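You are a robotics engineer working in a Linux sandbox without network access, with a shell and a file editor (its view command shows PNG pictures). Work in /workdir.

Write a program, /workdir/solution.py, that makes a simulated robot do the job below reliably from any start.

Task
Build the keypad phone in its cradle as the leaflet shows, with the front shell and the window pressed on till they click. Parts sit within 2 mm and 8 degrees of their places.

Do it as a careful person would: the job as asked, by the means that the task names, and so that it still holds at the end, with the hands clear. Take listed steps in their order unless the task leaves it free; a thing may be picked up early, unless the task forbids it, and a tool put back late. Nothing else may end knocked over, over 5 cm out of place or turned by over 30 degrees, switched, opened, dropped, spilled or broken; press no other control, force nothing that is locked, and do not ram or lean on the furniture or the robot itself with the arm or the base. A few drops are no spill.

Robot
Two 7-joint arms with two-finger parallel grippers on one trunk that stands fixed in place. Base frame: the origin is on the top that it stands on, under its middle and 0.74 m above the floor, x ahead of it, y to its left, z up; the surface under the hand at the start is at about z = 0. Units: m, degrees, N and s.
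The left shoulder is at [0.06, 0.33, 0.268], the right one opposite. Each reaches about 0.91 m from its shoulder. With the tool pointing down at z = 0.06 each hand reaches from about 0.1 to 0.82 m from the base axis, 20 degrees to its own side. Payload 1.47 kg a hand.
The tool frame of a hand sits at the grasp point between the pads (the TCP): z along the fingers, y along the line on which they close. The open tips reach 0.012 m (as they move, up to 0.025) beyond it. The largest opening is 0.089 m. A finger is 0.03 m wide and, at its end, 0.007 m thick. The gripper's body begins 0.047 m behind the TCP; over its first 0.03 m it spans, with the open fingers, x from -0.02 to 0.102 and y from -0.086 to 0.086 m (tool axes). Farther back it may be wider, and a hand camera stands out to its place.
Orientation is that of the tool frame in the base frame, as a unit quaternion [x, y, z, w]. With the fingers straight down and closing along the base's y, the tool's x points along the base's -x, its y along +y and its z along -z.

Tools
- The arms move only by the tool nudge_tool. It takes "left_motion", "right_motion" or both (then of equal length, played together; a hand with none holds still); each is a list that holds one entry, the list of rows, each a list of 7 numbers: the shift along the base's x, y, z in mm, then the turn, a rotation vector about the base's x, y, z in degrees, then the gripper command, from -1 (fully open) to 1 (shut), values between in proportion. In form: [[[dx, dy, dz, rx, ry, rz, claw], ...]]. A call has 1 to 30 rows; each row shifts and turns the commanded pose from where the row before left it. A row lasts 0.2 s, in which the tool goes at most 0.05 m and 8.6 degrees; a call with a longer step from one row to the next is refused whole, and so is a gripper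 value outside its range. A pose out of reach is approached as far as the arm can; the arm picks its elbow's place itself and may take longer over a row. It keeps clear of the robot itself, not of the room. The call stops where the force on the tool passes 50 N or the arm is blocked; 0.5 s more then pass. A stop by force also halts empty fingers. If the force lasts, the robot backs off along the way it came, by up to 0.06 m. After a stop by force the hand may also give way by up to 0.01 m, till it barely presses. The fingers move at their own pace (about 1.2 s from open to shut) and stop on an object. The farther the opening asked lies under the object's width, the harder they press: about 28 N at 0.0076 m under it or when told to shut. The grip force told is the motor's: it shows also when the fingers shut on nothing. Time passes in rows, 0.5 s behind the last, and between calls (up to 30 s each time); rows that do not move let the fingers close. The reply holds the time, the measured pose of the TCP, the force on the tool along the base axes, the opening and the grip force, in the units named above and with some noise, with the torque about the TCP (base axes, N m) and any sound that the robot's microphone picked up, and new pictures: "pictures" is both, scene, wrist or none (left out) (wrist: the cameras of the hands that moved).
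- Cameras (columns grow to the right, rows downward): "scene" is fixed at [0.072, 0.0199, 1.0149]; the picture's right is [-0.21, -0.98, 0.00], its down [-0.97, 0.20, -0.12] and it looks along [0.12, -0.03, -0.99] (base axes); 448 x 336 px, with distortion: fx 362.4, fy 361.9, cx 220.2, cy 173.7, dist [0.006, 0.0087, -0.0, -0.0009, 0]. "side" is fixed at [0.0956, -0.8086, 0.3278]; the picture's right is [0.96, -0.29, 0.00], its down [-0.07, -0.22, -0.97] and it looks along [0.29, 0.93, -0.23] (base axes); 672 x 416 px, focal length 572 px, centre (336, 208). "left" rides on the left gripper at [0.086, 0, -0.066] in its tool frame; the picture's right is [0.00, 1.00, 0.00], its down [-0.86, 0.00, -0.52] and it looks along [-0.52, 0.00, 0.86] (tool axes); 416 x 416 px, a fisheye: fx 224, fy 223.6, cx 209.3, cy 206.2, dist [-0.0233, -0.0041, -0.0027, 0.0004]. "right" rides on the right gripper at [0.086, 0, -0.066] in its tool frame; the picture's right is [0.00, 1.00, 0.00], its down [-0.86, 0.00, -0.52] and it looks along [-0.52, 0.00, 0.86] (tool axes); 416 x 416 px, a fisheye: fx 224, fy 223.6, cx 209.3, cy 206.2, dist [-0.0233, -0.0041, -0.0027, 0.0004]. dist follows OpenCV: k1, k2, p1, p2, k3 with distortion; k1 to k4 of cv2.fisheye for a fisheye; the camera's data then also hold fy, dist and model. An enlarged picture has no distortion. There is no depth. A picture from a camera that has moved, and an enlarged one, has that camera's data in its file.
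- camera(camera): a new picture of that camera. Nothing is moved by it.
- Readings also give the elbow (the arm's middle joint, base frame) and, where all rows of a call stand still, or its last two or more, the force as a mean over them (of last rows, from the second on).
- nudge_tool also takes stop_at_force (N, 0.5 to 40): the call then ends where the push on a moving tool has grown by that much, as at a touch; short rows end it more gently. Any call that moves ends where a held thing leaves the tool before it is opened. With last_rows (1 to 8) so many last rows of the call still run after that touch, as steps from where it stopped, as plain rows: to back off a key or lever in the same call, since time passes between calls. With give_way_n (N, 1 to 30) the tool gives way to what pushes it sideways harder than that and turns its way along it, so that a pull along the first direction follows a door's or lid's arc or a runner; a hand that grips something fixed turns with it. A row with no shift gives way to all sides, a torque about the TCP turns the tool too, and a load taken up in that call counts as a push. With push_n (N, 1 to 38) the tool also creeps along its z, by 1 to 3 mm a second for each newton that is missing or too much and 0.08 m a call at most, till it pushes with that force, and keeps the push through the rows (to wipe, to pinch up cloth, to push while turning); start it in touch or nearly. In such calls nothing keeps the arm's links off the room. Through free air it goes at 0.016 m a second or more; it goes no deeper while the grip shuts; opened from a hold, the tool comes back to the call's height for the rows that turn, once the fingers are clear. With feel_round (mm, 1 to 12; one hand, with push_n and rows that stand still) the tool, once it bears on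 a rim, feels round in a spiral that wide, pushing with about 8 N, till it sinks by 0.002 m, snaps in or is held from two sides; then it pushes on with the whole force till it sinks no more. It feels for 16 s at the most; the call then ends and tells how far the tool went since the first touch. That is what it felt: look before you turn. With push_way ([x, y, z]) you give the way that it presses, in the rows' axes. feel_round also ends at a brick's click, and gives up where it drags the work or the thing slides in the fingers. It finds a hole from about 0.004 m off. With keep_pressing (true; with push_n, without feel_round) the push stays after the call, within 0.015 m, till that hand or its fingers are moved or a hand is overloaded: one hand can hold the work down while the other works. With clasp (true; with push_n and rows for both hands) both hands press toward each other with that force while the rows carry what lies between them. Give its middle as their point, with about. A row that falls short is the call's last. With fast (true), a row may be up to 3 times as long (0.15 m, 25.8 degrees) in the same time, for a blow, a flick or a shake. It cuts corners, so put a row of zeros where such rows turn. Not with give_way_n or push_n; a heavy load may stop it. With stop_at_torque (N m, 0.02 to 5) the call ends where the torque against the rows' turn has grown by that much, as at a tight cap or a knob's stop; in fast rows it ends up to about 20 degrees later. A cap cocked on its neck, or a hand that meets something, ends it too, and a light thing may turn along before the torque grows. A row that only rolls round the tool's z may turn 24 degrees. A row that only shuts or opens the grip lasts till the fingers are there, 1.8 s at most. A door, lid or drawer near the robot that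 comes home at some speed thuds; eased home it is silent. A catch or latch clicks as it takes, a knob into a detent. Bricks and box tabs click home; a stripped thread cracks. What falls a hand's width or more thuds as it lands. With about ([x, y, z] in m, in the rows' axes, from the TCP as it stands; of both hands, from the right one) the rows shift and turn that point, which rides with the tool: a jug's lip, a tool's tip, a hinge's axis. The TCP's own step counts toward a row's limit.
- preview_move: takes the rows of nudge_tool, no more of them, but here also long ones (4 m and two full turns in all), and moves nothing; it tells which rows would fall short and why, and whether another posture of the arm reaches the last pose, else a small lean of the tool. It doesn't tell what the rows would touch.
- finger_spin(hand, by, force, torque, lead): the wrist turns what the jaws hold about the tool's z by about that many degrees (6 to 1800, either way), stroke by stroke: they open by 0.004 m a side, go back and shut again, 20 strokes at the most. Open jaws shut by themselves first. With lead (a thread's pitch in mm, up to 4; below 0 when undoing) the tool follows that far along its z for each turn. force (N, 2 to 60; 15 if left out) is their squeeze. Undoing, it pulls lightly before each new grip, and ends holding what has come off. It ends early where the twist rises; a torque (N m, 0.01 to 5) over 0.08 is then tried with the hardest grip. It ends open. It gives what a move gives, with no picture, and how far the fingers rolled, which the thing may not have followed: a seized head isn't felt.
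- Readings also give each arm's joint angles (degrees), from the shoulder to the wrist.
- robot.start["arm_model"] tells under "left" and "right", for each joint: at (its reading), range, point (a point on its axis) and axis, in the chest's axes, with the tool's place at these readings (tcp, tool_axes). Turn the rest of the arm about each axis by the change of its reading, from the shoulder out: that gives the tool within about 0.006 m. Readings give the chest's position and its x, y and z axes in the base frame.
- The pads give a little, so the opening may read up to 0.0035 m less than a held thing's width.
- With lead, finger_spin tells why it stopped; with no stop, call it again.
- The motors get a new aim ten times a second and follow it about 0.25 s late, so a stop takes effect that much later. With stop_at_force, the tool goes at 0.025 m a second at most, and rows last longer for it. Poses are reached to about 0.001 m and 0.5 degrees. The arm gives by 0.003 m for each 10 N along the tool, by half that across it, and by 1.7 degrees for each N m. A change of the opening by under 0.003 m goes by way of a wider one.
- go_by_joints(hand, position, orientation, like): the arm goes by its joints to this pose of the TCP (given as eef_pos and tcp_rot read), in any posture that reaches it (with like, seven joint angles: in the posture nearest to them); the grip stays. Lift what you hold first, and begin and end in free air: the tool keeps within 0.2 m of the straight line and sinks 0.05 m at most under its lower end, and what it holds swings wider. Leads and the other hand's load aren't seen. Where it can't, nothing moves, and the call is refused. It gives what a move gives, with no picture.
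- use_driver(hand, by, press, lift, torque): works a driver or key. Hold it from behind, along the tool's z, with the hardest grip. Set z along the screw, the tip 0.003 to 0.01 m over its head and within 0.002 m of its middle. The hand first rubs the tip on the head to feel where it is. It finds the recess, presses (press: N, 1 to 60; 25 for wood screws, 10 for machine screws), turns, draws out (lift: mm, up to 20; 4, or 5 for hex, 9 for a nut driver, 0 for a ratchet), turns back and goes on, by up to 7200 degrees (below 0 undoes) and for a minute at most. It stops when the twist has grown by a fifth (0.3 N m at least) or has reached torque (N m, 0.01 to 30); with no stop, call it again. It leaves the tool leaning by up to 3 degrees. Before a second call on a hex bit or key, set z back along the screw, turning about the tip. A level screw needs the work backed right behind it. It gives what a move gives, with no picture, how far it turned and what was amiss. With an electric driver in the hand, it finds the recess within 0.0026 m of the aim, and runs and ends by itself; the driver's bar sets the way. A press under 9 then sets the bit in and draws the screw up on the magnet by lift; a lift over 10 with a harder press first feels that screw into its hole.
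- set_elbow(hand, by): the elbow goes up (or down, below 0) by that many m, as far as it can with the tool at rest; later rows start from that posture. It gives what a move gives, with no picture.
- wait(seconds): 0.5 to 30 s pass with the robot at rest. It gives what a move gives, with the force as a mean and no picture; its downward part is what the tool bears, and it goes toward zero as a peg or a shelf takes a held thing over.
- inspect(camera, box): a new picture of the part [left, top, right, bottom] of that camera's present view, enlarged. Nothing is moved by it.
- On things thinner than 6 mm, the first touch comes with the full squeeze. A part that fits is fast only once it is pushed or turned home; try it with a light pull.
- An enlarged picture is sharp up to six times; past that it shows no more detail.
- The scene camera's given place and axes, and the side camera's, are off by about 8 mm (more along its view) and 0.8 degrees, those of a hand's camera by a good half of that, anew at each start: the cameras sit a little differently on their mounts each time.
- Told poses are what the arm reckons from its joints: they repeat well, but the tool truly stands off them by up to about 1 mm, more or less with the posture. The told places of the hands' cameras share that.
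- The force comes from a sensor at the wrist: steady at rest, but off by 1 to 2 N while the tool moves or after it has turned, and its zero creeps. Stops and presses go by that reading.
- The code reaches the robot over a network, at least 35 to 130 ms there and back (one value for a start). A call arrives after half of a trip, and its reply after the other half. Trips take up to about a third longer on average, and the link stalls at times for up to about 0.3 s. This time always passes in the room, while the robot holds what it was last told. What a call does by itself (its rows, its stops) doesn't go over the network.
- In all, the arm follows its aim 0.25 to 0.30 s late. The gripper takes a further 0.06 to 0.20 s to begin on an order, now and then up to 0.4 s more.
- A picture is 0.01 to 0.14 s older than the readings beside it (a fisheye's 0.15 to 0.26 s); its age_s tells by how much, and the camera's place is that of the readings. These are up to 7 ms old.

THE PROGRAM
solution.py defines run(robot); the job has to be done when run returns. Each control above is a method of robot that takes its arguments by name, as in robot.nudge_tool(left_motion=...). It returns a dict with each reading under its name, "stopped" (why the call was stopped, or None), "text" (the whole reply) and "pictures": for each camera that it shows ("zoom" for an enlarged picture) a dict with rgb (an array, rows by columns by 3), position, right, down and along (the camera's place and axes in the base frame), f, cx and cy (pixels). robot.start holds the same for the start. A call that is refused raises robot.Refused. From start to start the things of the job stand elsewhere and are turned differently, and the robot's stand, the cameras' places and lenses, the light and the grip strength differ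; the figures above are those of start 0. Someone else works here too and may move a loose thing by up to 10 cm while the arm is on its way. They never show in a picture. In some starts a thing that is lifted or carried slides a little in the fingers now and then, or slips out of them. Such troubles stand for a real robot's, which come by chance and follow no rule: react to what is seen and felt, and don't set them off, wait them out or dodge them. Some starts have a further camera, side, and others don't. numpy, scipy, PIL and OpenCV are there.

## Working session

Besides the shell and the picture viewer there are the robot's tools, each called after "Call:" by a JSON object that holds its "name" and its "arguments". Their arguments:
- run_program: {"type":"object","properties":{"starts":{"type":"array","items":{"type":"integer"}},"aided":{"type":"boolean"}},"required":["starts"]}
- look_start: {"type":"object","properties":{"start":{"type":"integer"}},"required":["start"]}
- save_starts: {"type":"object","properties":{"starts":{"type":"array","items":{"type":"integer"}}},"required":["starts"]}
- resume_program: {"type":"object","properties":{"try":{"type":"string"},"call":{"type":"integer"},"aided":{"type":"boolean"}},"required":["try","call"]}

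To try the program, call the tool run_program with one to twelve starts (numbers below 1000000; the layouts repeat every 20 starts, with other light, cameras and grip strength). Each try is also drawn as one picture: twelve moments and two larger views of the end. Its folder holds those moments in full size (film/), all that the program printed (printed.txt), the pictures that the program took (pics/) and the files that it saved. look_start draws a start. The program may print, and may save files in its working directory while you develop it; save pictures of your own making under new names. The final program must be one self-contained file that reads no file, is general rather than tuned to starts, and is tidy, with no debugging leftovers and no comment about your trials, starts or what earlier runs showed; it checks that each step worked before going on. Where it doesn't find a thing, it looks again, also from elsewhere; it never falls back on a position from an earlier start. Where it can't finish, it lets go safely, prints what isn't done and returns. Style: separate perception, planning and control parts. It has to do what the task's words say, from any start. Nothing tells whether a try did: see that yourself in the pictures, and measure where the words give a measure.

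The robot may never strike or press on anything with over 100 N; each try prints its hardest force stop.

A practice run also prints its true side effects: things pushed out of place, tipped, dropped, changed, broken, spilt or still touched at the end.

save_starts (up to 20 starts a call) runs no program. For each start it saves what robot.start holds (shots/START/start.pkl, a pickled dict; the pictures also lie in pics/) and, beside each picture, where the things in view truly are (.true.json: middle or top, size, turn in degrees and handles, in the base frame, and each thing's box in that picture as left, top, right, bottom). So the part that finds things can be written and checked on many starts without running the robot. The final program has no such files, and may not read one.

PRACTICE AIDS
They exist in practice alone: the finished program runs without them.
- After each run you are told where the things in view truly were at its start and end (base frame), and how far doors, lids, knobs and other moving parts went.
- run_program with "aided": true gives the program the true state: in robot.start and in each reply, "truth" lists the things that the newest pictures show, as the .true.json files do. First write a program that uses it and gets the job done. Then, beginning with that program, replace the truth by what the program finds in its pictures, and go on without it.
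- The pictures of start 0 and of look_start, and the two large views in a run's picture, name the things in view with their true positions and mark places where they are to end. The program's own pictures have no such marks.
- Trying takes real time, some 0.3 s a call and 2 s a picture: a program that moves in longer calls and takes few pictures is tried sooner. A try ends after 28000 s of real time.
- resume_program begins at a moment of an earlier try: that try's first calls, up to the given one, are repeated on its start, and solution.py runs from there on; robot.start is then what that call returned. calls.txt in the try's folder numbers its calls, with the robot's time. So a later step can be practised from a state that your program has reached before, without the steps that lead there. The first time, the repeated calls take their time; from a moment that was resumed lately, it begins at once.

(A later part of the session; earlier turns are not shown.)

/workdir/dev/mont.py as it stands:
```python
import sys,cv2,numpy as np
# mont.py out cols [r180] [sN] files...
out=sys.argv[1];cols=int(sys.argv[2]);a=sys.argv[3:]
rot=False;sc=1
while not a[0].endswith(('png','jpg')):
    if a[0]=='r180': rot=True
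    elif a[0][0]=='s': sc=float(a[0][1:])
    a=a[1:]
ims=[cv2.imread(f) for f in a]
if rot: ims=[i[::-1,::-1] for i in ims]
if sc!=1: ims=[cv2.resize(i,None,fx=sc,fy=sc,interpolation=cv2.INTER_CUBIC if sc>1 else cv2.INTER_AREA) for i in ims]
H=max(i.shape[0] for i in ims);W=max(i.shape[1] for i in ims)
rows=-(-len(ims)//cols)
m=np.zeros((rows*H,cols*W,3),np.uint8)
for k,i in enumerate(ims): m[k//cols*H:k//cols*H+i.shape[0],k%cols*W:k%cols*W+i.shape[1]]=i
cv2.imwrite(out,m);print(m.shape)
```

View /workdir/start0/pics/000_scene.png

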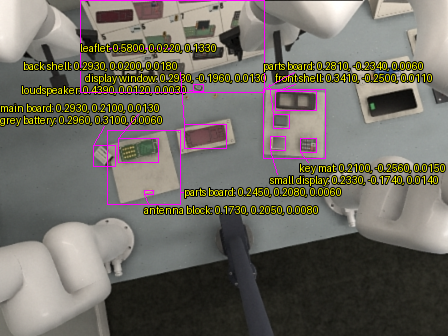

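```bash
cd /workdir && ls v | head -100; ls runs/008_start20 runs/009_start2 shots/0 shots/0/pics; python3 -c "
import pickle
s=pickle.load(open('shots/0/start.pkl','rb'))
print(s.keys()); print(s['arm_model']); print({k:{a:b for a,b in v.items() if a!='rgb'} for k,v in s['pictures'].items()})
"; cat shots/0/pics/*scene.true.json | head -c 2500
```

```text
a.png
b.png
c.png
scenes0.png
scenes1.png
runs/008_start20:
calls.txt
film
film.png
pics
printed.txt
shots.pkl
solution.py
z_battery0.png
z_battery1.png
z_battery2.png
z_block0.png
z_board0.png
z_board1.png
z_board2.png
z_boardA0.png
z_boardA1.png
z_boardA2.png
z_boardB0.png
z_boardB1.png
z_boardB2.png
z_display0.png
z_display1.png
z_display2.png
z_earpiece0.png
z_loudspeaker0.png
z_loudspeaker1.png
z_loudspeaker2.png
z_mat0.png
z_module0.png
z_module1.png
z_module2.png
z_motor0.png
z_motor1.png
z_motor2.png
z_shell0.png
z_shell00.png
z_shell01.png
z_shell02.png
z_shell03.png
z_shell04.png
z_shell05.png
z_shell06.png
z_shell07.png
z_shell08.png
z_shell09.png
z_shell1.png
z_shell10.png
z_shell11.png
z_shell2.png
z_shellA00.png
z_shellA01.png
z_shellA02.png
z_shellA03.png
z_shellA04.png
z_shellA05.png
z_shellA06.png
z_shellA07.png
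z_shellA08.png
z_shellA09.png
z_shellA10.png
z_shellB00.png
z_shellB01.png
z_shellB02.png
z_shellB03.png
z_shellB04.png
z_shellB05.png
z_shellB06.png
z_shellB07.png
z_shellB08.png
z_shellB09.png
z_shellB10.png
z_window0.png
z_window1.png
z_window2.png

runs/009_start2:
calls.txt
film
film.png
pics
printed.txt
solution.py

shots/0:
pics
start.pkl

shots/0/pics:
000_left.json
000_left.png
000_left.true.json
000_right.json
000_right.png
000_right.true.json
000_scene.json
000_scene.png
000_scene.true.json
000_side.json
000_side.png
000_side.true.json
dict_keys(['stopped', 'text', 't', 'left_eef_pos', 'left_tcp_rot', 'left_ft_force', 'left_wrist_torque', 'left_opening', 'left_finger_force', 'left_joint angles', 'left_elbow', 'right_eef_pos', 'right_tcp_rot', 'right_ft_force', 'right_wrist_torque', 'right_opening', 'right_finger_force', 'right_joint angles', 'right_elbow', 'chest position', 'chest axes', 'pictures', 'arm_model'])
{'left': {'at': [78.5, -25.0, -62.83, 124.05, -23.67, 69.63, -153.29], 'range': [[-175.0, 175.0], [-116.0, 118.0], [-175.0, 175.0], [-3.0, 181.0], [-175.0, 175.0], [-95.0, 178.0], [-175.0, 175.0]], 'point': [[0.06, 0.33, 0.0], [0.06, 0.33, 0.0], [0.0353, 0.4513, 0.2656], [0.0854, 0.4393, 0.2757], [0.4084, 0.3118, 0.2232], [0.4084, 0.3118, 0.2232], [0.4763, 0.2777, 0.1263]], 'axis': [[0.0, 0.0, -1.0], [0.9799, 0.1994, 0.0], [0.0842, -0.4141, -0.9063], [0.2868, 0.8812, -0.3759], [-0.8378, 0.421, 0.3476], [0.4492, 0.8934, 0.0006], [-0.0007, -0.0003, 1.0]], 'slides': [False, False, False, False, False, False, False], 'tcp': [0.4765, 0.2778, -0.0235], 'tool_axes': [[-1.0, -0.0003, -0.0007], [-0.0003, 1.0, 0.0003], [0.0007, 0.0003, -1.0]]}, 'right': {'at': [61.63, -22.66, -22.8, 119.66, -8.66, 81.49, -138.26], 'range': [[-175.0, 175.0], [-116.0, 118.0], [-175.0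, 175.0], [-3.0, 181.0], [-175.0, 175.0], [-95.0, 178.0], [-175.0, 175.0]], 'point': [[0.06, -0.33, 0.0], [0.06, -0.33, 0.0], [0.0064, -0.4293, 0.2704], [0.0455, -0.3997, 0.2891], [0.3145, -0.1754, 0.3141], [0.3145, -0.1754, 0.3141], [0.3713, -0.1248, 0.2171]], 'axis': [[0.0, 0.0, 1.0], [-0.8799, 0.4752, 0.0], [-0.1831, -0.339, 0.9228], [-0.6412, 0.7527, 0.1493], [0.7381, 0.6582, -0.1481], [-0.6655, 0.7464, 0.0003], [-0.0002, 0.0002, -1.0]], 'slides': [False, False, False, False, False, False, False], 'tcp': [0.3712, -0.1248, 0.0673], 'tool_axes': [[-1.0, 0.0004, 0.0002], [0.0004, 1.0, 0.0002], [-0.0002, 0.0002, -1.0]]}}
{'scene': {'position': array([0.072 , 0.0199, 1.0149]), 'right': array([-0.2055, -0.9787,  0.    ]), 'down': array([-0.9711,  0.2039, -0.1242]), 'along': array([ 0.1215, -0.0255, -0.9923]), 'f': 362.4, 'cx': 220.2, 'cy': 173.7, 'fy': 361.9, 'dist': array([ 0.006 ,  0.0087, -0.    , -0.0009,  0.    ]), 'model': 'radial', 'age_s': 0.11}, 'right': {'position': array([ 0.2842, -0.1255,  0.4014]), 'right': array([ 0.0017,  1.    , -0.    ]), 'down': array([ 0.8564, -0.0014,  0.5163]), 'along': array([ 0.5163, -0.001 , -0.8564]), 'f': 224.0, 'cx': 209.3, 'cy': 206.2, 'fy': 223.6, 'dist': array([-0.0233, -0.0041, -0.0027,  0.0004]), 'model': 'fisheye', 'age_s': 0.243}, 'left': {'position': array([0.3895, 0.2769, 0.3095]), 'right': array([7.e-04, 1.e+00, 3.e-04]), 'down': array([ 8.559e-01, -8.000e-04,  5.172e-01]), 'along': array([ 5.172e-01, -1.000e-04, -8.559e-01]), 'f': 224.0, 'cx': 209.3, 'cy': 206.2, 'fy': 223.6, 'dist': array([-0.0233, -0.0041, -0.0027,  0.0004]), 'model': 'fisheye', 'age_s': 0.213}, 'side': {'position': array([ 0.0956, -0.8086,  0.3278]), 'right': array([ 0.9556, -0.2946,  0.    ]), 'down': array([-0.0691, -0.224 , -0.9721]), 'along': array([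 0.2864,  0.929 , -0.2344]), 'f': 571.5, 'cx': 336.0, 'cy': 208.0, 'age_s': 0.06}}
{"time_s": 0.0, "things": [{"name": "antenna block", "centre": [0.173, 0.205, 0.008], "size": [0.007, 0.022, 0.005], "yaw": -176.0, "tilt": 0, "foot_top_z": [0.005, 0.01], "box": [144, 190, 153, 194]}, {"name": "loudspeaker", "centre": [0.439, 0.012, 0.003], "size": [0.014, 0.022, 0.005], "yaw": 139.0, "tilt": 0, "foot_top_z": [0.0, 0.005], "box": [193, 84, 203, 91]}, {"name": "camera module", "centre": [0.416, 0.05, 0.003], "size": [0.009, 0.009, 0.005], "yaw": -154.0, "tilt": 0, "foot_top_z": [0.0, 0.005]}, {"name": "vibration motor", "centre": [0.365, 0.181, 0.003], "size": [0.013, 0.006, 0.005], "yaw": 127.0, "tilt": 0, "foot_top_z": [0.0, 0.005]}, {"name": "grey battery", "centre": [0.296, 0.31, 0.006], "size": [0.053, 0.034, 0.005], "yaw": -142.0, "tilt": 7, "foot_top_z": [0.0, 0.012], "box": [93, 145, 115, 166]}, {"name": "main board", "centre": [0.293, 0.21, 0.013], "size": [0.106, 0.042, 0.002], "yaw": -87.0, "tilt": 0, "foot_top_z": [0.012, 0.015], "box": [118, 138, 158, 162]}, {"name": "key mat", "centre": [0.21, -0.256, 0.015], "size": [0.043, 0.037, 0.007], "yaw": -105.0, "tilt": 0, "foot_top_z": [0.012, 0.019], "box": [300, 138, 316, 152]}, {"name": "small display", "centre": [0.233, -0.174, 0.014], "size": [0.041, 0.035, 0.004], "yaw": -105.0, "tilt": 0, "foot_top_z": [0.012, 0.016], "box": [270, 136, 285, 150]}, {"name": "earpiece", "centre": [0.405, -0.031, 0.002], "size": [0.006, 0.014, 0.004], "yaw": -145.0, "tilt": 0, "foot_top_z": [0.0, 0.004]}, {"name": "front shell", "centre": [0.341, -0.25, 0.011], "size": [0.112, 0.047, 0.011], "yaw": -105.0, "tilt": 0, "foot_top_z": [0.005, 0.016], "box": [275, 91, 316, 110]}, {"name": "display window", "centre": [0.293, -0.196, 0.013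], "size": [0.044, 0.038, 0.002], "yaw": -105.0, "tilt": 0, "foot_top_z": [0.012, 0.014], "box": [273, 114, 289, 128]}, {"name": "leaflet", "centre": [0.58, 0.022, 0.133], "size": [0.42, 0.193, 0.265], "yaw": -86.0, "tilt": 0, "foot_top_z": [0.0, 0.265], "box": [80, 0, 264, 92]}, {"name": "parts board", "centre": [0.245, 0.208, 0.006], "size": [0.17, 0.17, 0.012], "yaw": -87.0, "tilt": 0, "foot_top_z": [0.0, 0.012], "box": [107, 130, 180, 204]}, {"name": "parts board", "centre": [0.281, -0.234, 0.006], "size": [0.17, 0.19, 0.012], "yaw": -105.0, "tilt": 0, "foot_top_z": [0.0, 0.012], "box": [263, 89, 325, 158]}, {"name": "back shell", "centre": [0.293, 0.02, 0.018], "size": [0.112, 0.047, 0.012], "yaw": -90.0, "tilt": 0, "foot_top_z": [0.012, 0.024], "box": [184, 124,
```

```bash
cd /workdir && R=runs/008_start20; python3 dev/mont.py v/a.png 4 $R/z_shell00.png $R/z_shell07.png $R/z_shellA01.png $R/z_shell0.png $R/z_shell1.png $R/z_board0.png $R/z_board1.png $R/z_window1.png $R/z_display1.png $R/z_mat0.png $R/z_motor1.png $R/z_module1.png; cat runs/009_start2/printed.txt | sed 's/it does with the tool turned by //g; s/ degrees about the base axes)//g; s/ another posture of the arm reaches the last pose)/ALT/g' | grep -v jump
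```

```text
(1248, 1664, 3)
left (227, 373) ['0: [-15.0, 0.0, 0.0]', '45:ALT', '90:ALT', '135:ALT', '180:ALT', '225:ALT', '270:ALT', '315:ALT']
left (187, 480) ['0:OK', '45:OK', '90:OK', '135:OK', '180:OK', '225:OK', '270:OK', '315:OK']
left (190, 337) ['0: [0.0, 30.0, 0.0]', '45: [-11.0, 11.0, 0.0]', '90: [-21.0, 21.0, 0.0]', '135:ALT', '180:ALT', '225:ALT', '270: [0.0, 30.0, 0.0]', '315: [-11.0, 11.0, 0.0]']
left (144, 179) ['0:ALT', '45:ALT', '90:ALT', '135:ALT', '180:ALT', '225:ALT', '270:ALT', '315:ALT']
left (61, 129) ['0:ALT', '45:OK', '90:OK', '135:OK', '180:OK', '225:OK', '270:ALT', '315:ALT']
left (99, 22) ['0: [-11.0, 11.0, 0.0]', '45:OK', '90:OK', '135:OK', '180:OK', '225:OK', '270:OK', '315:OK']
left (112, 98) ['0:ALT', '45:OK', '90:OK', '135:OK', '180:OK', '225:OK', '270:OK', '315:ALT']
right (99, 22) ['0: [-11.0, 11.0, 0.0]', '45:OK', '90:OK', '135:OK', '180:OK', '225:OK', '270:OK', '315:OK']
right (102, -197) ['0:ALT', '45: [-11.0, -11.0, 0.0]', '90: [-30.0, 0.0, 0.0]', '135:ALT', '180:ALT', '225:ALT', '270:ALT', '315:ALT']
right (94, -139) ['0:OK', '45:ALT', '90:ALT', '135:OK', '180:OK', '225:OK', '270:OK', '315:OK']
right (190, 337) ['0: no clear posture reaches the last pose from here)', '45:ALT', '90: [21.0, 21.0, 0.0]', '135:OK', '180:OK', '225:OK', '270: [21.0, 21.0, 0.0]', '315: [11.0, 11.0, 0.0]']
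right (136, 240) ['0: [11.0, 11.0, 0.0]', '45: [21.0, 21.0, 0.0]', '90: [0.0, 15.0, 0.0]', '135: [0.0, 15.0, 0.0]', '180: [15.0, 0.0, 0.0]', '225: [21.0, 21.0, 0.0]', '270: [0.0, 15.0, 0.0]', '315: no clear posture reaches the last pose from here)']
right (61, 129) ['0:OK', '45:ALT', '90:OK', '135:OK', '180:OK', '225:OK', '270:OK', '315:OK']
```

View /workdir/v/a.png

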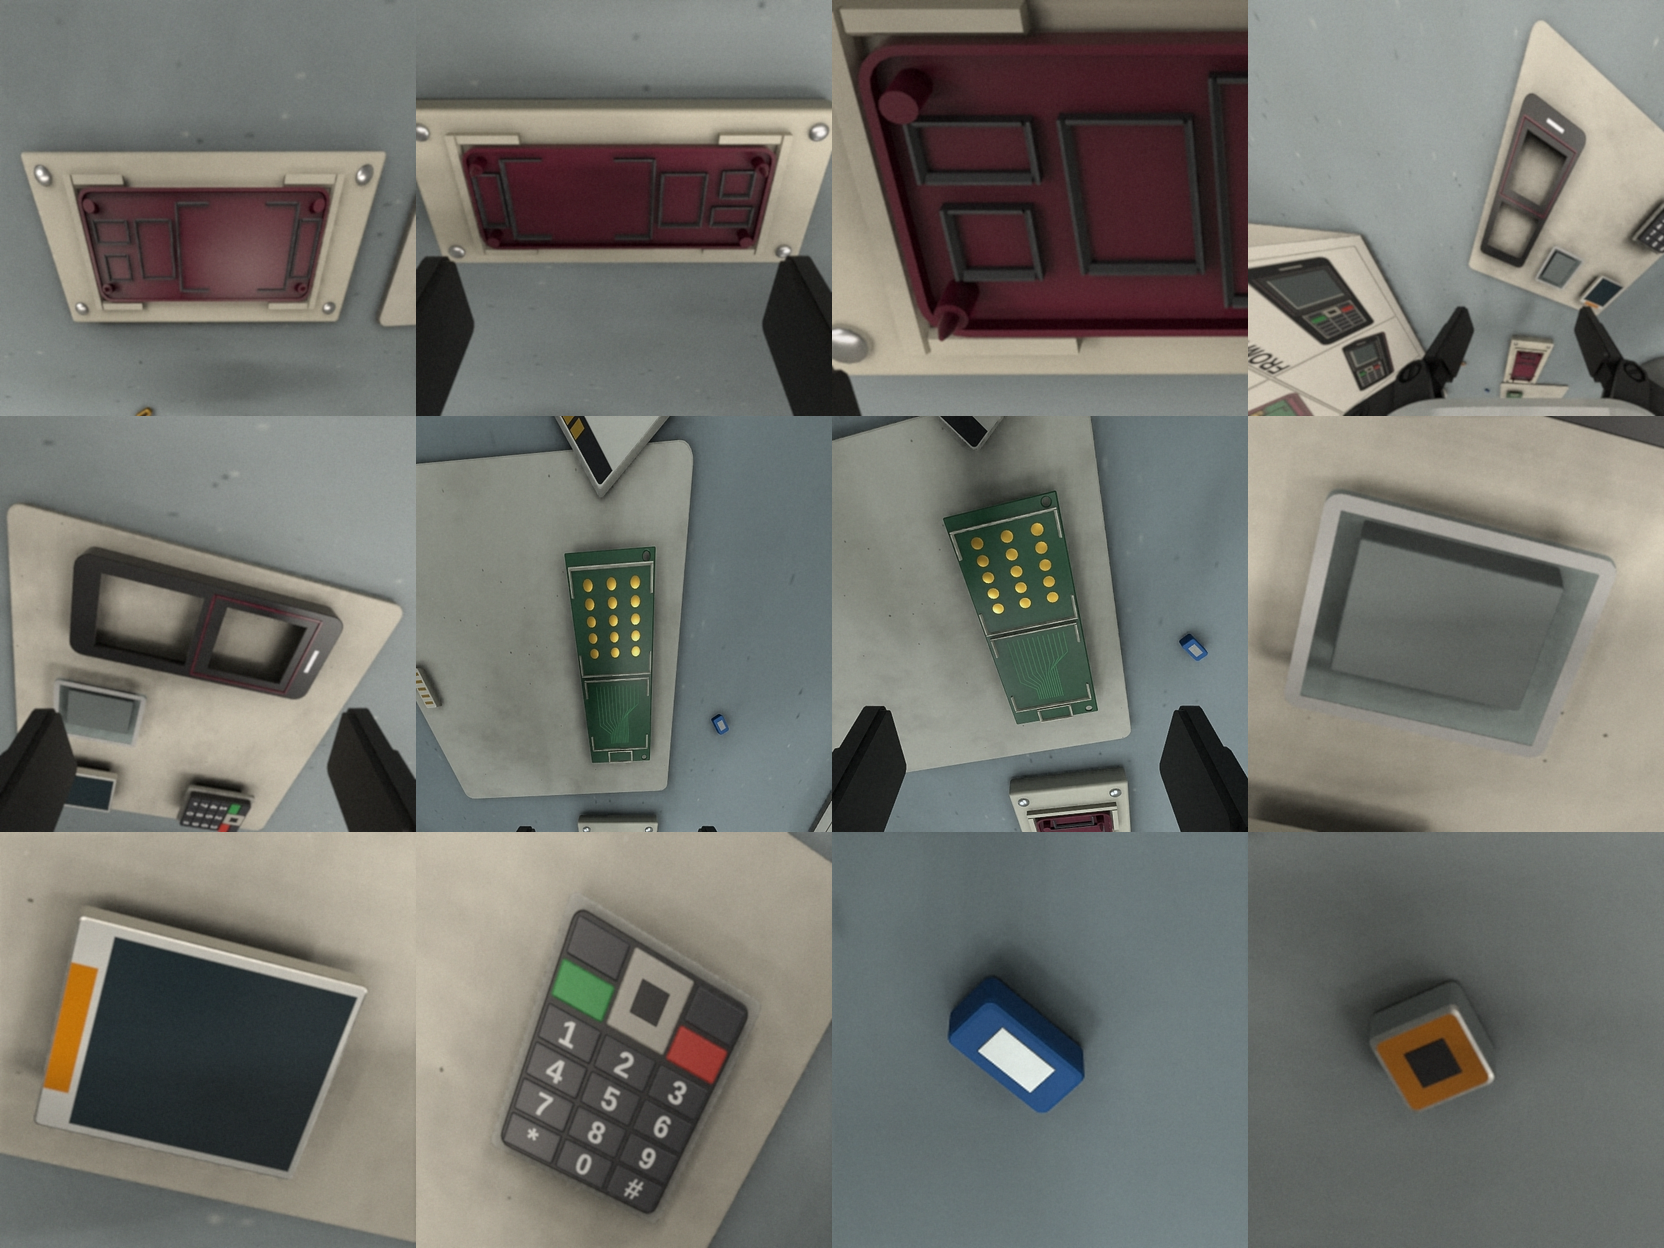

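```bash
cd /workdir && cat > dev/layouts.py <<'E'
import json,pickle,glob
def layout(s):
    out={}
    for f in sorted(glob.glob(f'/workdir/shots/{s%20}/pics/*.true.json')):
        for o in json.load(open(f))['things']:
            key=o['name']
            if key=='parts board': key+=' R' if o['size'][1]>0.18 else ' L'
            out.setdefault(key,o)
    return out
if __name__=='__main__':
    for s in range(20):
        L=layout(s);d=pickle.load(open(f'/workdir/shots/{s}/start.pkl','rb'))
        f=lambda n:'%d,%d,%d/%d'%(*[round(c*1000) for c in L[n]['centre']],L[n]['yaw'])+('t%d'%L[n]['tilt'] if L[n]['tilt'] else '') if n in L else '--'
        print(s,' | '.join(k[:4]+' '+f(n) for k,n in [('sh','back shell'),('mot','vibration motor'),('cam','camera module'),('spk','loudspeaker'),('ant','antenna block'),('bat','grey battery'),('ear','earpiece'),('mb','main board'),('fs','front shell'),('L','parts board L'),('R','parts board R'),('leaf','leaflet')]))
        print('    ',[round(x*1000) for x in d['left_eef_pos']],[round(x*1000) for x in d['right_eef_pos']],d['chest position'],d['chest axes'][0], set(L)-{'back shell','vibration motor','camera module','loudspeaker','antenna block','grey battery','earpiece','main board','front shell','parts board L','parts board R','leaflet','key mat','small display','display window'})
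E
python3 dev/layouts.py
```

```text
0 sh 293,20,18/-90 | mot 365,181,3/127 | cam 416,50,3/-154 | spk 439,12,3/139 | ant 173,205,8/-176 | bat 296,310,6/-142t7 | ear 405,-31,2/-145 | mb 293,210,13/-87 | fs 341,-250,11/-105 | L 245,208,6/-87 | R 281,-234,6/-105 | leaf 580,22,133/-86
     [476, 278, 244] [371, -125, 335] [-0.0001, -0.0001, 0.268] [1.0, -0.0002, 0.0] set()
1 sh 293,-80,18/-90 | mot 320,148,8/-41 | cam 389,-54,3/100 | spk 303,-171,3/43 | ant 277,154,8/-112 | bat 188,224,3/58 | ear 292,3,2/-114 | mb 389,130,13/-95 | fs 470,-313,11/-97 | L 341,134,6/-95 | R 408,-306,6/-97 | leaf 550,40,133/-91
     [445, 126, 260] [404, -226, 264] [-0.0001, -0.0002, 0.268] [1.0, -0.0002, 0.0] {'connector bracket'}
2 sh 293,120,18/-90 | mot 348,10,3/-134 | cam 311,231,3/-140 | spk 415,213,3/120 | ant 212,87,3/8 | bat 219,152,3/95 | ear 233,40,2/60 | mb 292,370,13/-78 | fs 355,-105,11/-65 | L 245,360,6/-78 | R 297,-131,6/-65 | leaf 559,106,133/-85
     [376, 269, 303] [378, -100, 308] [-0.0001, 0.0001, 0.268] [1.0, 0.0, 0.0] {'connector bracket'}
3 sh 243,120,18/-90 | mot 174,110,3/-96 | cam 371,441,3/-105 | spk 144,179,3/101 | ant 239,449,3/32 | bat 187,480,3/-82 | ear 376,69,2/161 | mb 291,305,13/-93 | fs 357,-101,11/-98 | L 244,308,6/-93 | R 295,-93,6/-98 | leaf 531,198,133/-87
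     [415, 446, 254] [384, 76, 330] [-0.0001, 0.0001, 0.2681] [1.0, 0.0, 0.0] set()
4 sh 293,20,18/-90 | mot 249,349,3/-50 | cam 213,193,3/42 | spk 200,303,3/-45 | ant 61,129,3/145 | bat 331,245,8/98 | ear -- | mb 432,241,13/-91 | fs 424,-223,11/-100 | L 384,242,6/-91 | R 362,-212,6/-100 | leaf 593,10,133/-91
     [417, 201, 270] [366, -139, 314] [0.0001, 0.0001, 0.268] [1.0, -0.0002, 0.0] {'connector bracket'}
5 sh 293,20,18/-90 | mot 143,50,3/168 | cam 195,271,8/-169 | spk 298,182,7/-154t25 | ant 252,237,8/3 | bat 379,-18,3/-160 | ear 153,21,2/-67 | mb 316,287,13/-64 | fs 389,-197,11/-58 | L 272,266,6/-64 | R 335,-230,6/-58 | leaf 611,-35,133/-83
     [422, 190, 269] [432, -167, 271] [-0.0001, -0.0, 0.2679] [1.0, -0.0002, 0.0] {'connector bracket'}
6 sh 293,20,18/-90 | mot 372,19,3/51 | cam 297,199,8/165 | spk 269,337,8/-36 | ant 344,78,3/51 | bat 178,-4,3/87 | ear 210,-85,5/3t24 | mb 321,266,13/-73 | fs 280,-193,11/-103 | L 275,252,6/-73 | R 218,-180,6/-103 | leaf 571,-20,133/-96
     [427, 181, 282] [406, -224, 270] [0.0, 0.0, 0.2679] [1.0, -0.0002, 0.0] {'connector bracket'}
7 sh -- | mot -- | cam 333,309,3/33 | spk 337,207,8/124 | ant 108,20,3/41 | bat 377,-82,3/136 | ear 174,-59,2/-46 | mb 348,140,13/-91 | fs 346,-303,11/-65 | L 300,141,6/-91 | R 289,-329,6/-65 | leaf 559,-121,133/-89
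     [547, 24, 268] [440, -358, 245] [0.0002, 0.0001, 0.2679] [1.0, -0.0002, 0.0] {'connector bracket', 'new battery'}
8 sh 293,120,18/-90 | mot 447,-64,3/135 | cam 422,85,3/-170 | spk 248,158,3/-1 | ant 194,100,3/-20 | bat 249,227,6/-83t6 | ear -- | mb 359,360,13/-75 | fs 366,-77,11/-82 | L 312,348,6/-75 | R 303,-85,6/-82 | leaf 605,73,133/-93
     [394, 332, 309] [390, -39, 309] [-0.0, -0.0, 0.2677] [1.0, 0.0, 0.0] {'connector bracket'}
9 sh 243,-30,18/-90 | mot 315,-74,3/-94 | cam 326,257,8/23 | spk 159,253,3/-51 | ant 249,241,8/-64 | bat 337,35,3/-142 | ear 346,-38,2/-24 | mb 321,175,13/-90 | fs 300,-213,11/-92 | L 273,175,6/-90 | R 238,-210,6/-92 | leaf 513,-84,133/-89
     [423, 188, 291] [370, -127, 339] [-0.0001, 0.0, 0.2681] [1.0, -0.0002, 0.0] set()
10 sh 293,20,18/-90 | mot -- | cam -- | spk 112,98,3/-54 | ant 461,199,3/1 | bat 149,223,3/131 | ear 297,-342,2/126 | mb 381,212,13/-82 | fs 261,-181,11/-105 | L 334,206,6/-82 | R 200,-165,6/-105 | leaf 600,114,133/-93
     [377, 107, 306] [405, -226, 318] [0.0001, 0.0001, 0.2681] [1.0, -0.0002, 0.0] {'connector bracket', 'new battery'}
11 sh 243,-80,18/-90 | mot 294,101,8/-151 | cam 188,-121,3/-64 | spk 120,82,3/147 | ant 99,22,3/-28 | bat 353,-68,3/171 | ear 102,-197,2/117 | mb 325,171,13/-67 | fs 355,-286,11/95 | L 280,152,6/-67 | R 285,-310,6/-89 | leaf 526,-104,133/-93
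     [462, -35, 251] [361, -392, 344] [0.0, -0.0001, 0.268] [1.0, -0.0002, 0.0] {'connector bracket'}
12 sh -- | mot 340,-4,3/19 | cam 233,-63,3/-150 | spk 525,150,3/36 | ant 239,-16,3/-169 | bat 295,267,6/63t6 | ear 332,-168,2/101 | mb 327,133,13/-117 | fs 367,-284,11/-85 | L 323,-615,6/-90 | R -- | leaf 561,-161,133/-83
     [462, 7, 321] [452, -482, 261] [-0.0, 0.0001, 0.268] [1.0, -0.0002, 0.0] {'connector bracket', 'new screen', 'new battery'}
13 sh 293,20,18/-90 | mot 377,-25,3/-18 | cam 156,253,3/77 | spk 148,-34,3/173 | ant 190,337,3/-53 | bat 430,306,8/42 | ear 94,-139,2/166 | mb 406,225,13/-95 | fs 378,-219,11/-107 | L 359,229,6/-95 | R 318,-201,6/-107 | leaf 609,84,133/-97
     [380, 264, 328] [386, -69, 339] [0.0, -0.0, 0.268] [1.0, 0.0, 0.0] set()
14 sh 293,20,18/-90 | mot 377,4,3/-45 | cam 368,151,8/1 | spk 286,371,3/-56 | ant 273,202,8/87 | bat 321,287,6/-119t6 | ear 426,39,2/46 | mb 334,186,13/-91 | fs 298,-228,11/-122 | L 286,187,6/-91 | R 244,-195,6/-122 | leaf 569,-25,133/-93
     [444, 250, 253] [445, -127, 287] [-0.0001, -0.0001, 0.2681] [1.0, -0.0002, 0.0] {'connector bracket'}
15 sh 293,-80,18/-90 | mot 407,167,8/-111 | cam -- | spk 350,169,8/-45 | ant 143,147,3/153 | bat 124,84,3/170 | ear 294,-428,2/60 | mb 373,103,13/-90 | fs 367,-260,11/-82 | L 325,103,6/-90 | R -- | leaf 545,-93,133/-88
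     [462, 28, 302] [446, -490, 345] [-0.0, 0.0, 0.2679] [1.0, -0.0002, 0.0] {'connector bracket', 'new battery'}
16 sh 243,-30,18/-90 | mot -- | cam 366,-153,3/17 | spk 300,280,3/-29 | ant 176,133,3/-171 | bat 379,8,3/9 | ear 409,-250,2/-177 | mb 340,170,13/-86 | fs 301,-259,11/-90 | L 292,167,6/-86 | R 238,-259,6/-90 | leaf 557,1,133/-84
     [462, -29, 341] [355, -298, 327] [-0.0, -0.0002, 0.268] [1.0, -0.0002, 0.0] {'connector bracket', 'new battery'}
17 sh 293,320,18/-90 | mot 227,373,3/-177 | cam 339,396,3/-89 | spk 426,463,7/-180t46 | ant 169,527,3/-56 | bat 363,621,6/48t6 | ear 343,298,2/-51 | mb 385,517,13/-89 | fs 290,134,11/-65 | L 337,516,6/-89 | R -- | leaf 582,340,133/-94
     [442, 465, 248] [463, 8, 283] [0.0001, 0.0002, 0.2679] [1.0, -0.0002, 0.0] {'connector bracket', 'new battery'}
18 sh 293,20,18/-90 | mot 371,181,3/0 | cam 441,197,3/-123 | spk 221,96,3/63 | ant 304,280,8/-4 | bat 377,-16,3/-116 | ear 425,1,2/27 | mb 278,240,13/-100 | fs 317,-217,11/-88 | L 231,249,6/-100 | R 254,-218,6/-88 | leaf 580,122,133/-93
     [359, 158, 339] [421, -192, 262] [0.0001, 0.0002, 0.268] [1.0, -0.0002, 0.0] {'connector bracket'}
19 sh 293,20,18/-90 | mot -- | cam -- | spk 136,240,3/21 | ant 346,228,8/135 | bat 380,27,3/92 | ear 313,-67,2/-72 | mb 404,233,13/-97 | fs 386,-189,11/-65 | L 356,239,6/-97 | R 328,-215,6/-65 | leaf 597,18,133/-96
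     [378, 105, 338] [416, -202, 297] [-0.0001, -0.0001, 0.268] [1.0, -0.0002, 0.0] {'connector bracket', 'new battery'}
```

View /workdir/runs/009_start2/film.png

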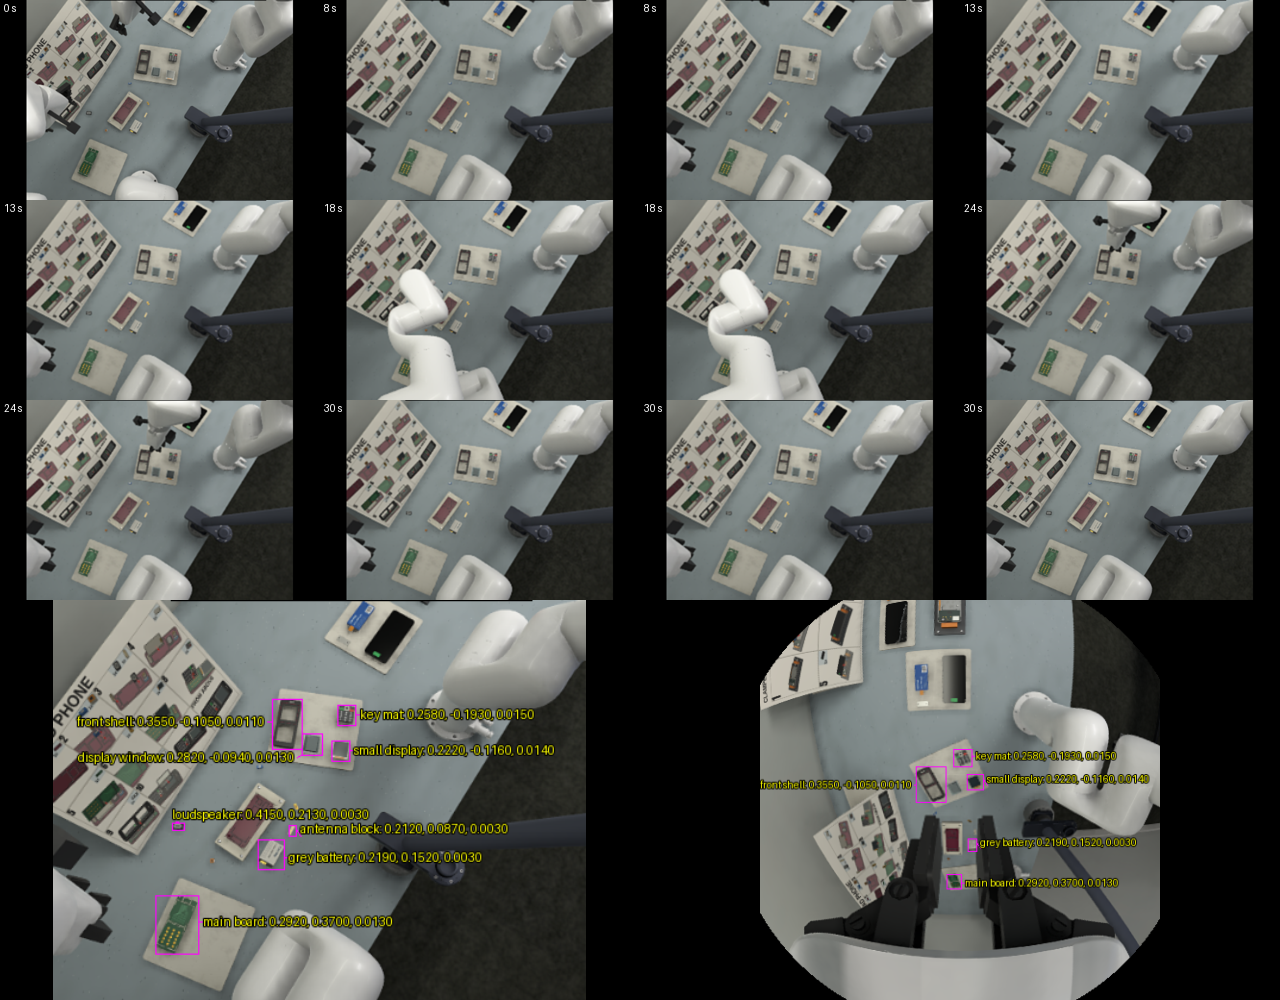

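```bash
cd /workdir && python3 dev/mont.py v/a.png 5 r180 s0.9 $(for i in $(seq 0 19); do echo shots/$i/pics/000_left.png; done)
```

```text
(1496, 1870, 3)
```

View /workdir/v/a.png

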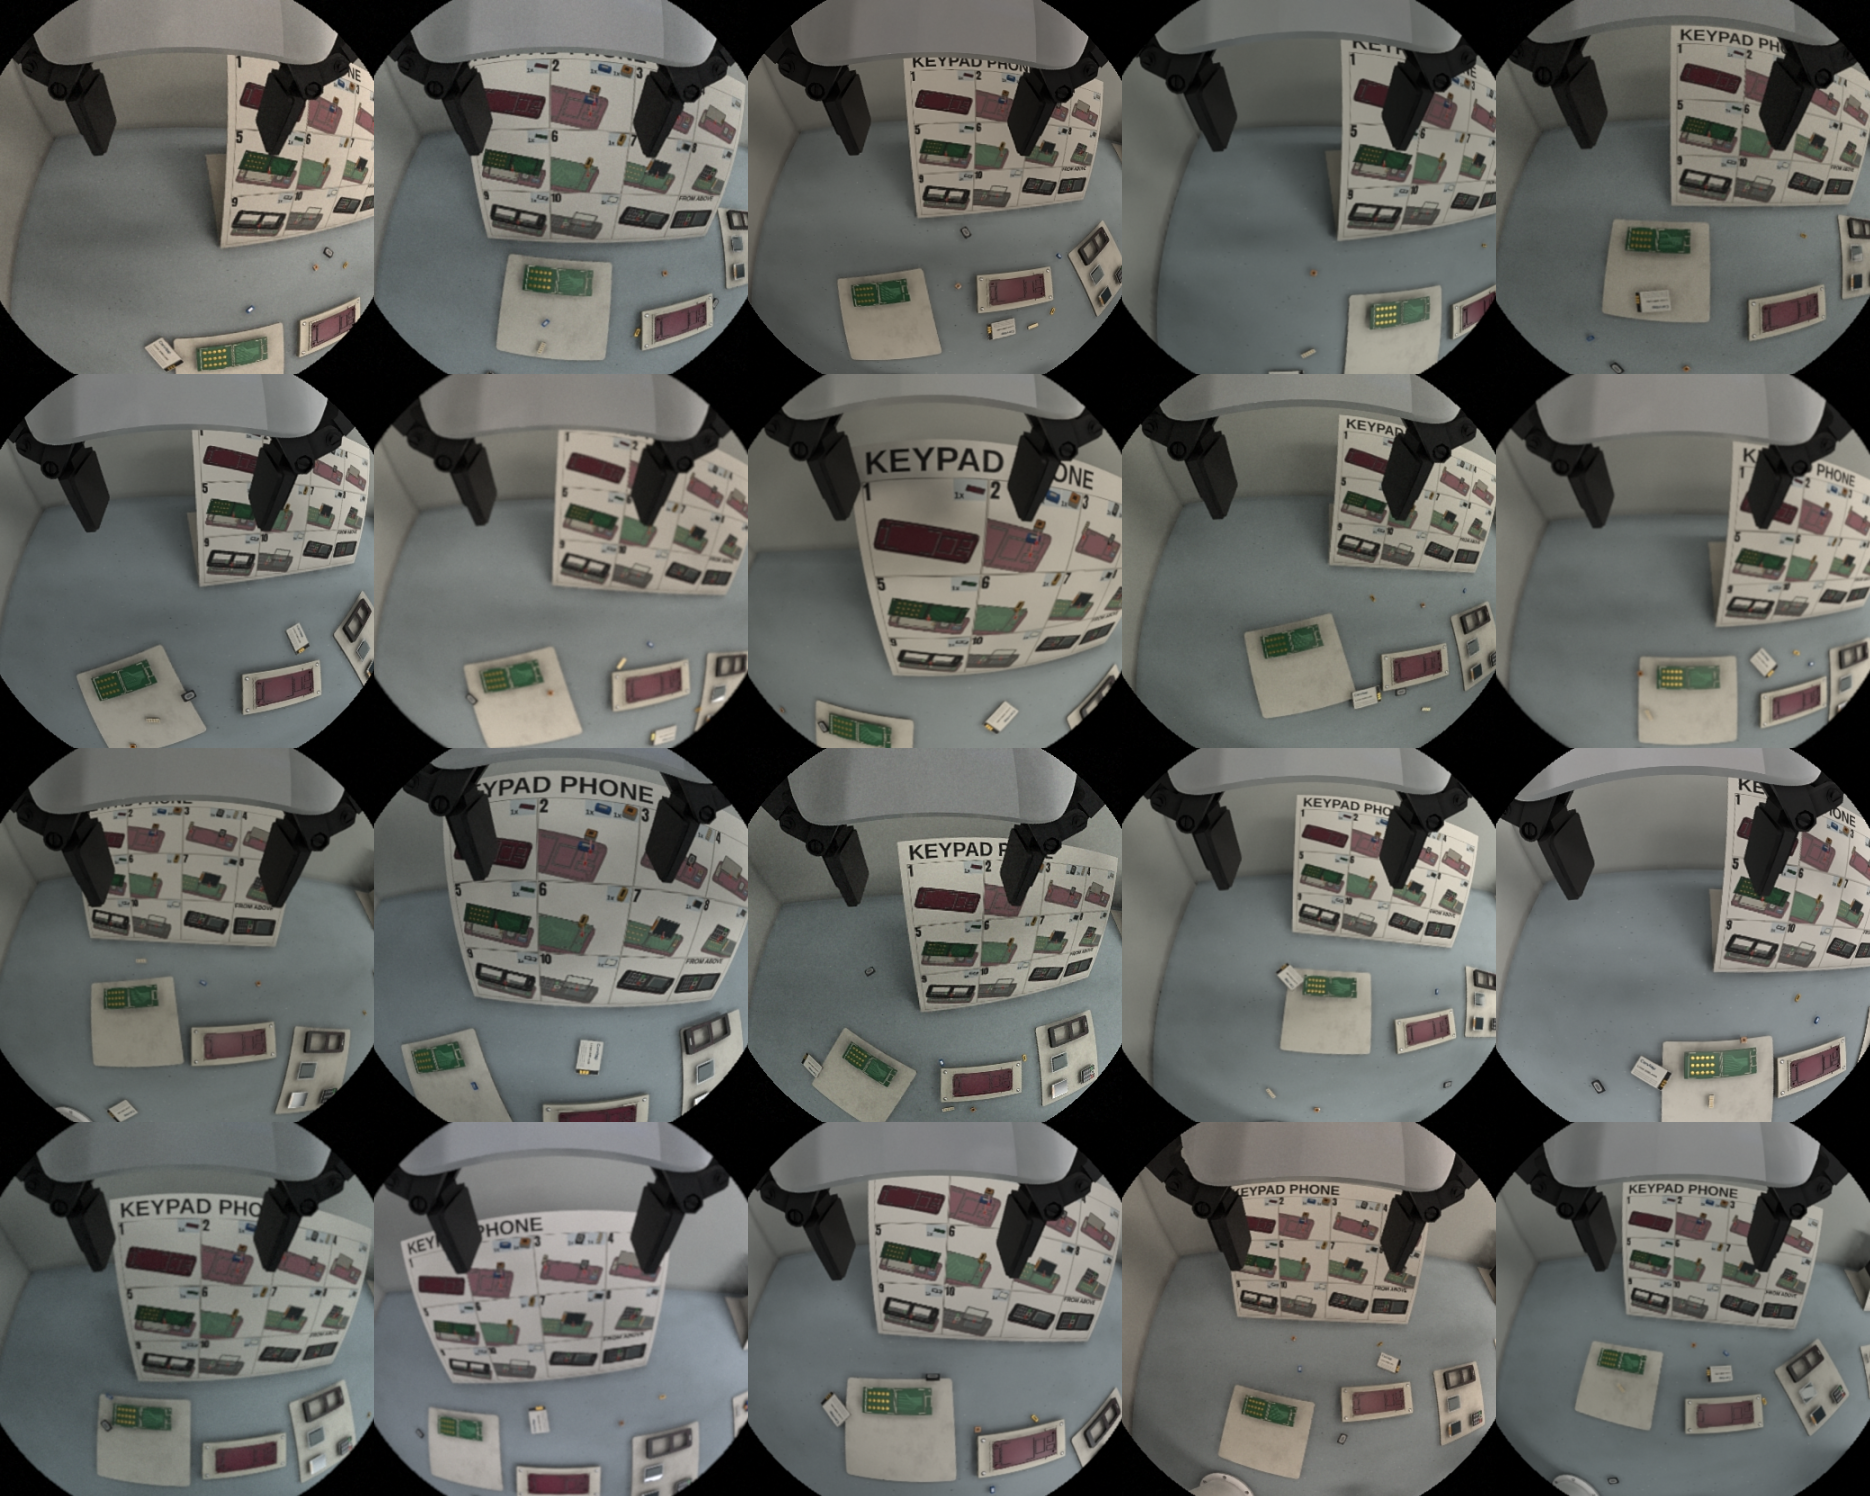

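```bash
cd /workdir && sed -n '/^def run/,$p' runs/007_start20/solution.py; cut -c1-170 runs/007_start20/printed.txt | head -90
```

```text
def run(robot):
    h=Hand(robot,'right');out={}
    B=flat(293,0,70,90)@FINGERS_DOWN
    h.jump(moved(B,[0,0,100]));print(h.o['text']);h.jump(B)
    for ax in range(3):
        L=[]
        for v in list(np.arange(0,3,0.15))+list(np.arange(3,-0.01,-0.15)):
            h.go(moved(B,np.eye(3)[ax]*v));L.append(np.r_[v,difference(h.T,B),h.q])
        out['ramp%d'%ax]=np.array(L)
    L=[]
    for v in np.arange(0,3,0.15):
        h.go(moved(B,[v,0,6]));h.go(moved(B,[v,0,0]),n=3);L.append(np.r_[v,difference(h.T,B),h.q])
    out['dip']=np.array(L)
    L=[]
    for v in np.arange(0,12,0.5):
        h.go(moved(B,[0,0,-v]));L.append(np.r_[v,difference(h.T,moved(B,[0,0,-v])),h.q])
    out['desc']=np.array(L)
    L=[]
    for v in range(10):
        h.go(moved(B,[0,0,6]));h.go(B,n=3);L.append(np.r_[v,difference(h.T,B),h.q]);h.go(B,hold=10);L.append(np.r_[v+.5,difference(h.T,B),h.q])
    out['rep']=np.array(L)
    pickle.dump(out,open('out.pkl','wb'))
jump 6.3 [ 55.  -8.   0. 136.   0.  52. 145.] [-2.  -0.   2.1  0.1  0.2 -0.1 -0.2] [-0.4   0.    0.   -0.   -0.16  0.16] None
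t: 6.3
left_eef_pos: [0.4638, 0.2651, 0.2541]
left_tcp_rot: [0.0, 1.0, 0.0, 0.001]
left_ft_force: [0.1, 0.3, 0.1]
left_wrist_torque: [-0.03, 0.02, 0.01]
left_opening: 0.0889
left_finger_force: 0.1
left_joint angles: [84.6, -33.4, -62.8, 124.2, -30.6, 74.8, -145.1]
left_elbow: [0.0929, 0.475, 0.526]
right_eef_pos: [0.2926, 0.0, 0.17]
right_tcp_rot: [0.708, -0.706, 0.001, -0.001]
right_ft_force: [0.9, -0.4, 0.9]
right_wrist_torque: [0.07, 0.15, -0.04]
right_opening: 0.0889
right_finger_force: 0.0
right_joint angles: [52.8, -8.3, 2.1, 136.2, 0.2, 52.1, 144.6]
right_elbow: [0.064, -0.3209, 0.5662]
chest position: [-0.0, 0.0, 0.2681]
chest axes: [[1.0, 0.0, 0.0], [0.0, 1.0, 0.0], [0.0, 0.0, 1.0]]
jump 7.5 [ 55.   4.   0. 142.   0.  34. 145.] [-3.   0.1  3.  -0.  -0.6  0.   0.3] [ 0.1  -0.2  -0.5  -0.08 -0.08  0.16] None
```

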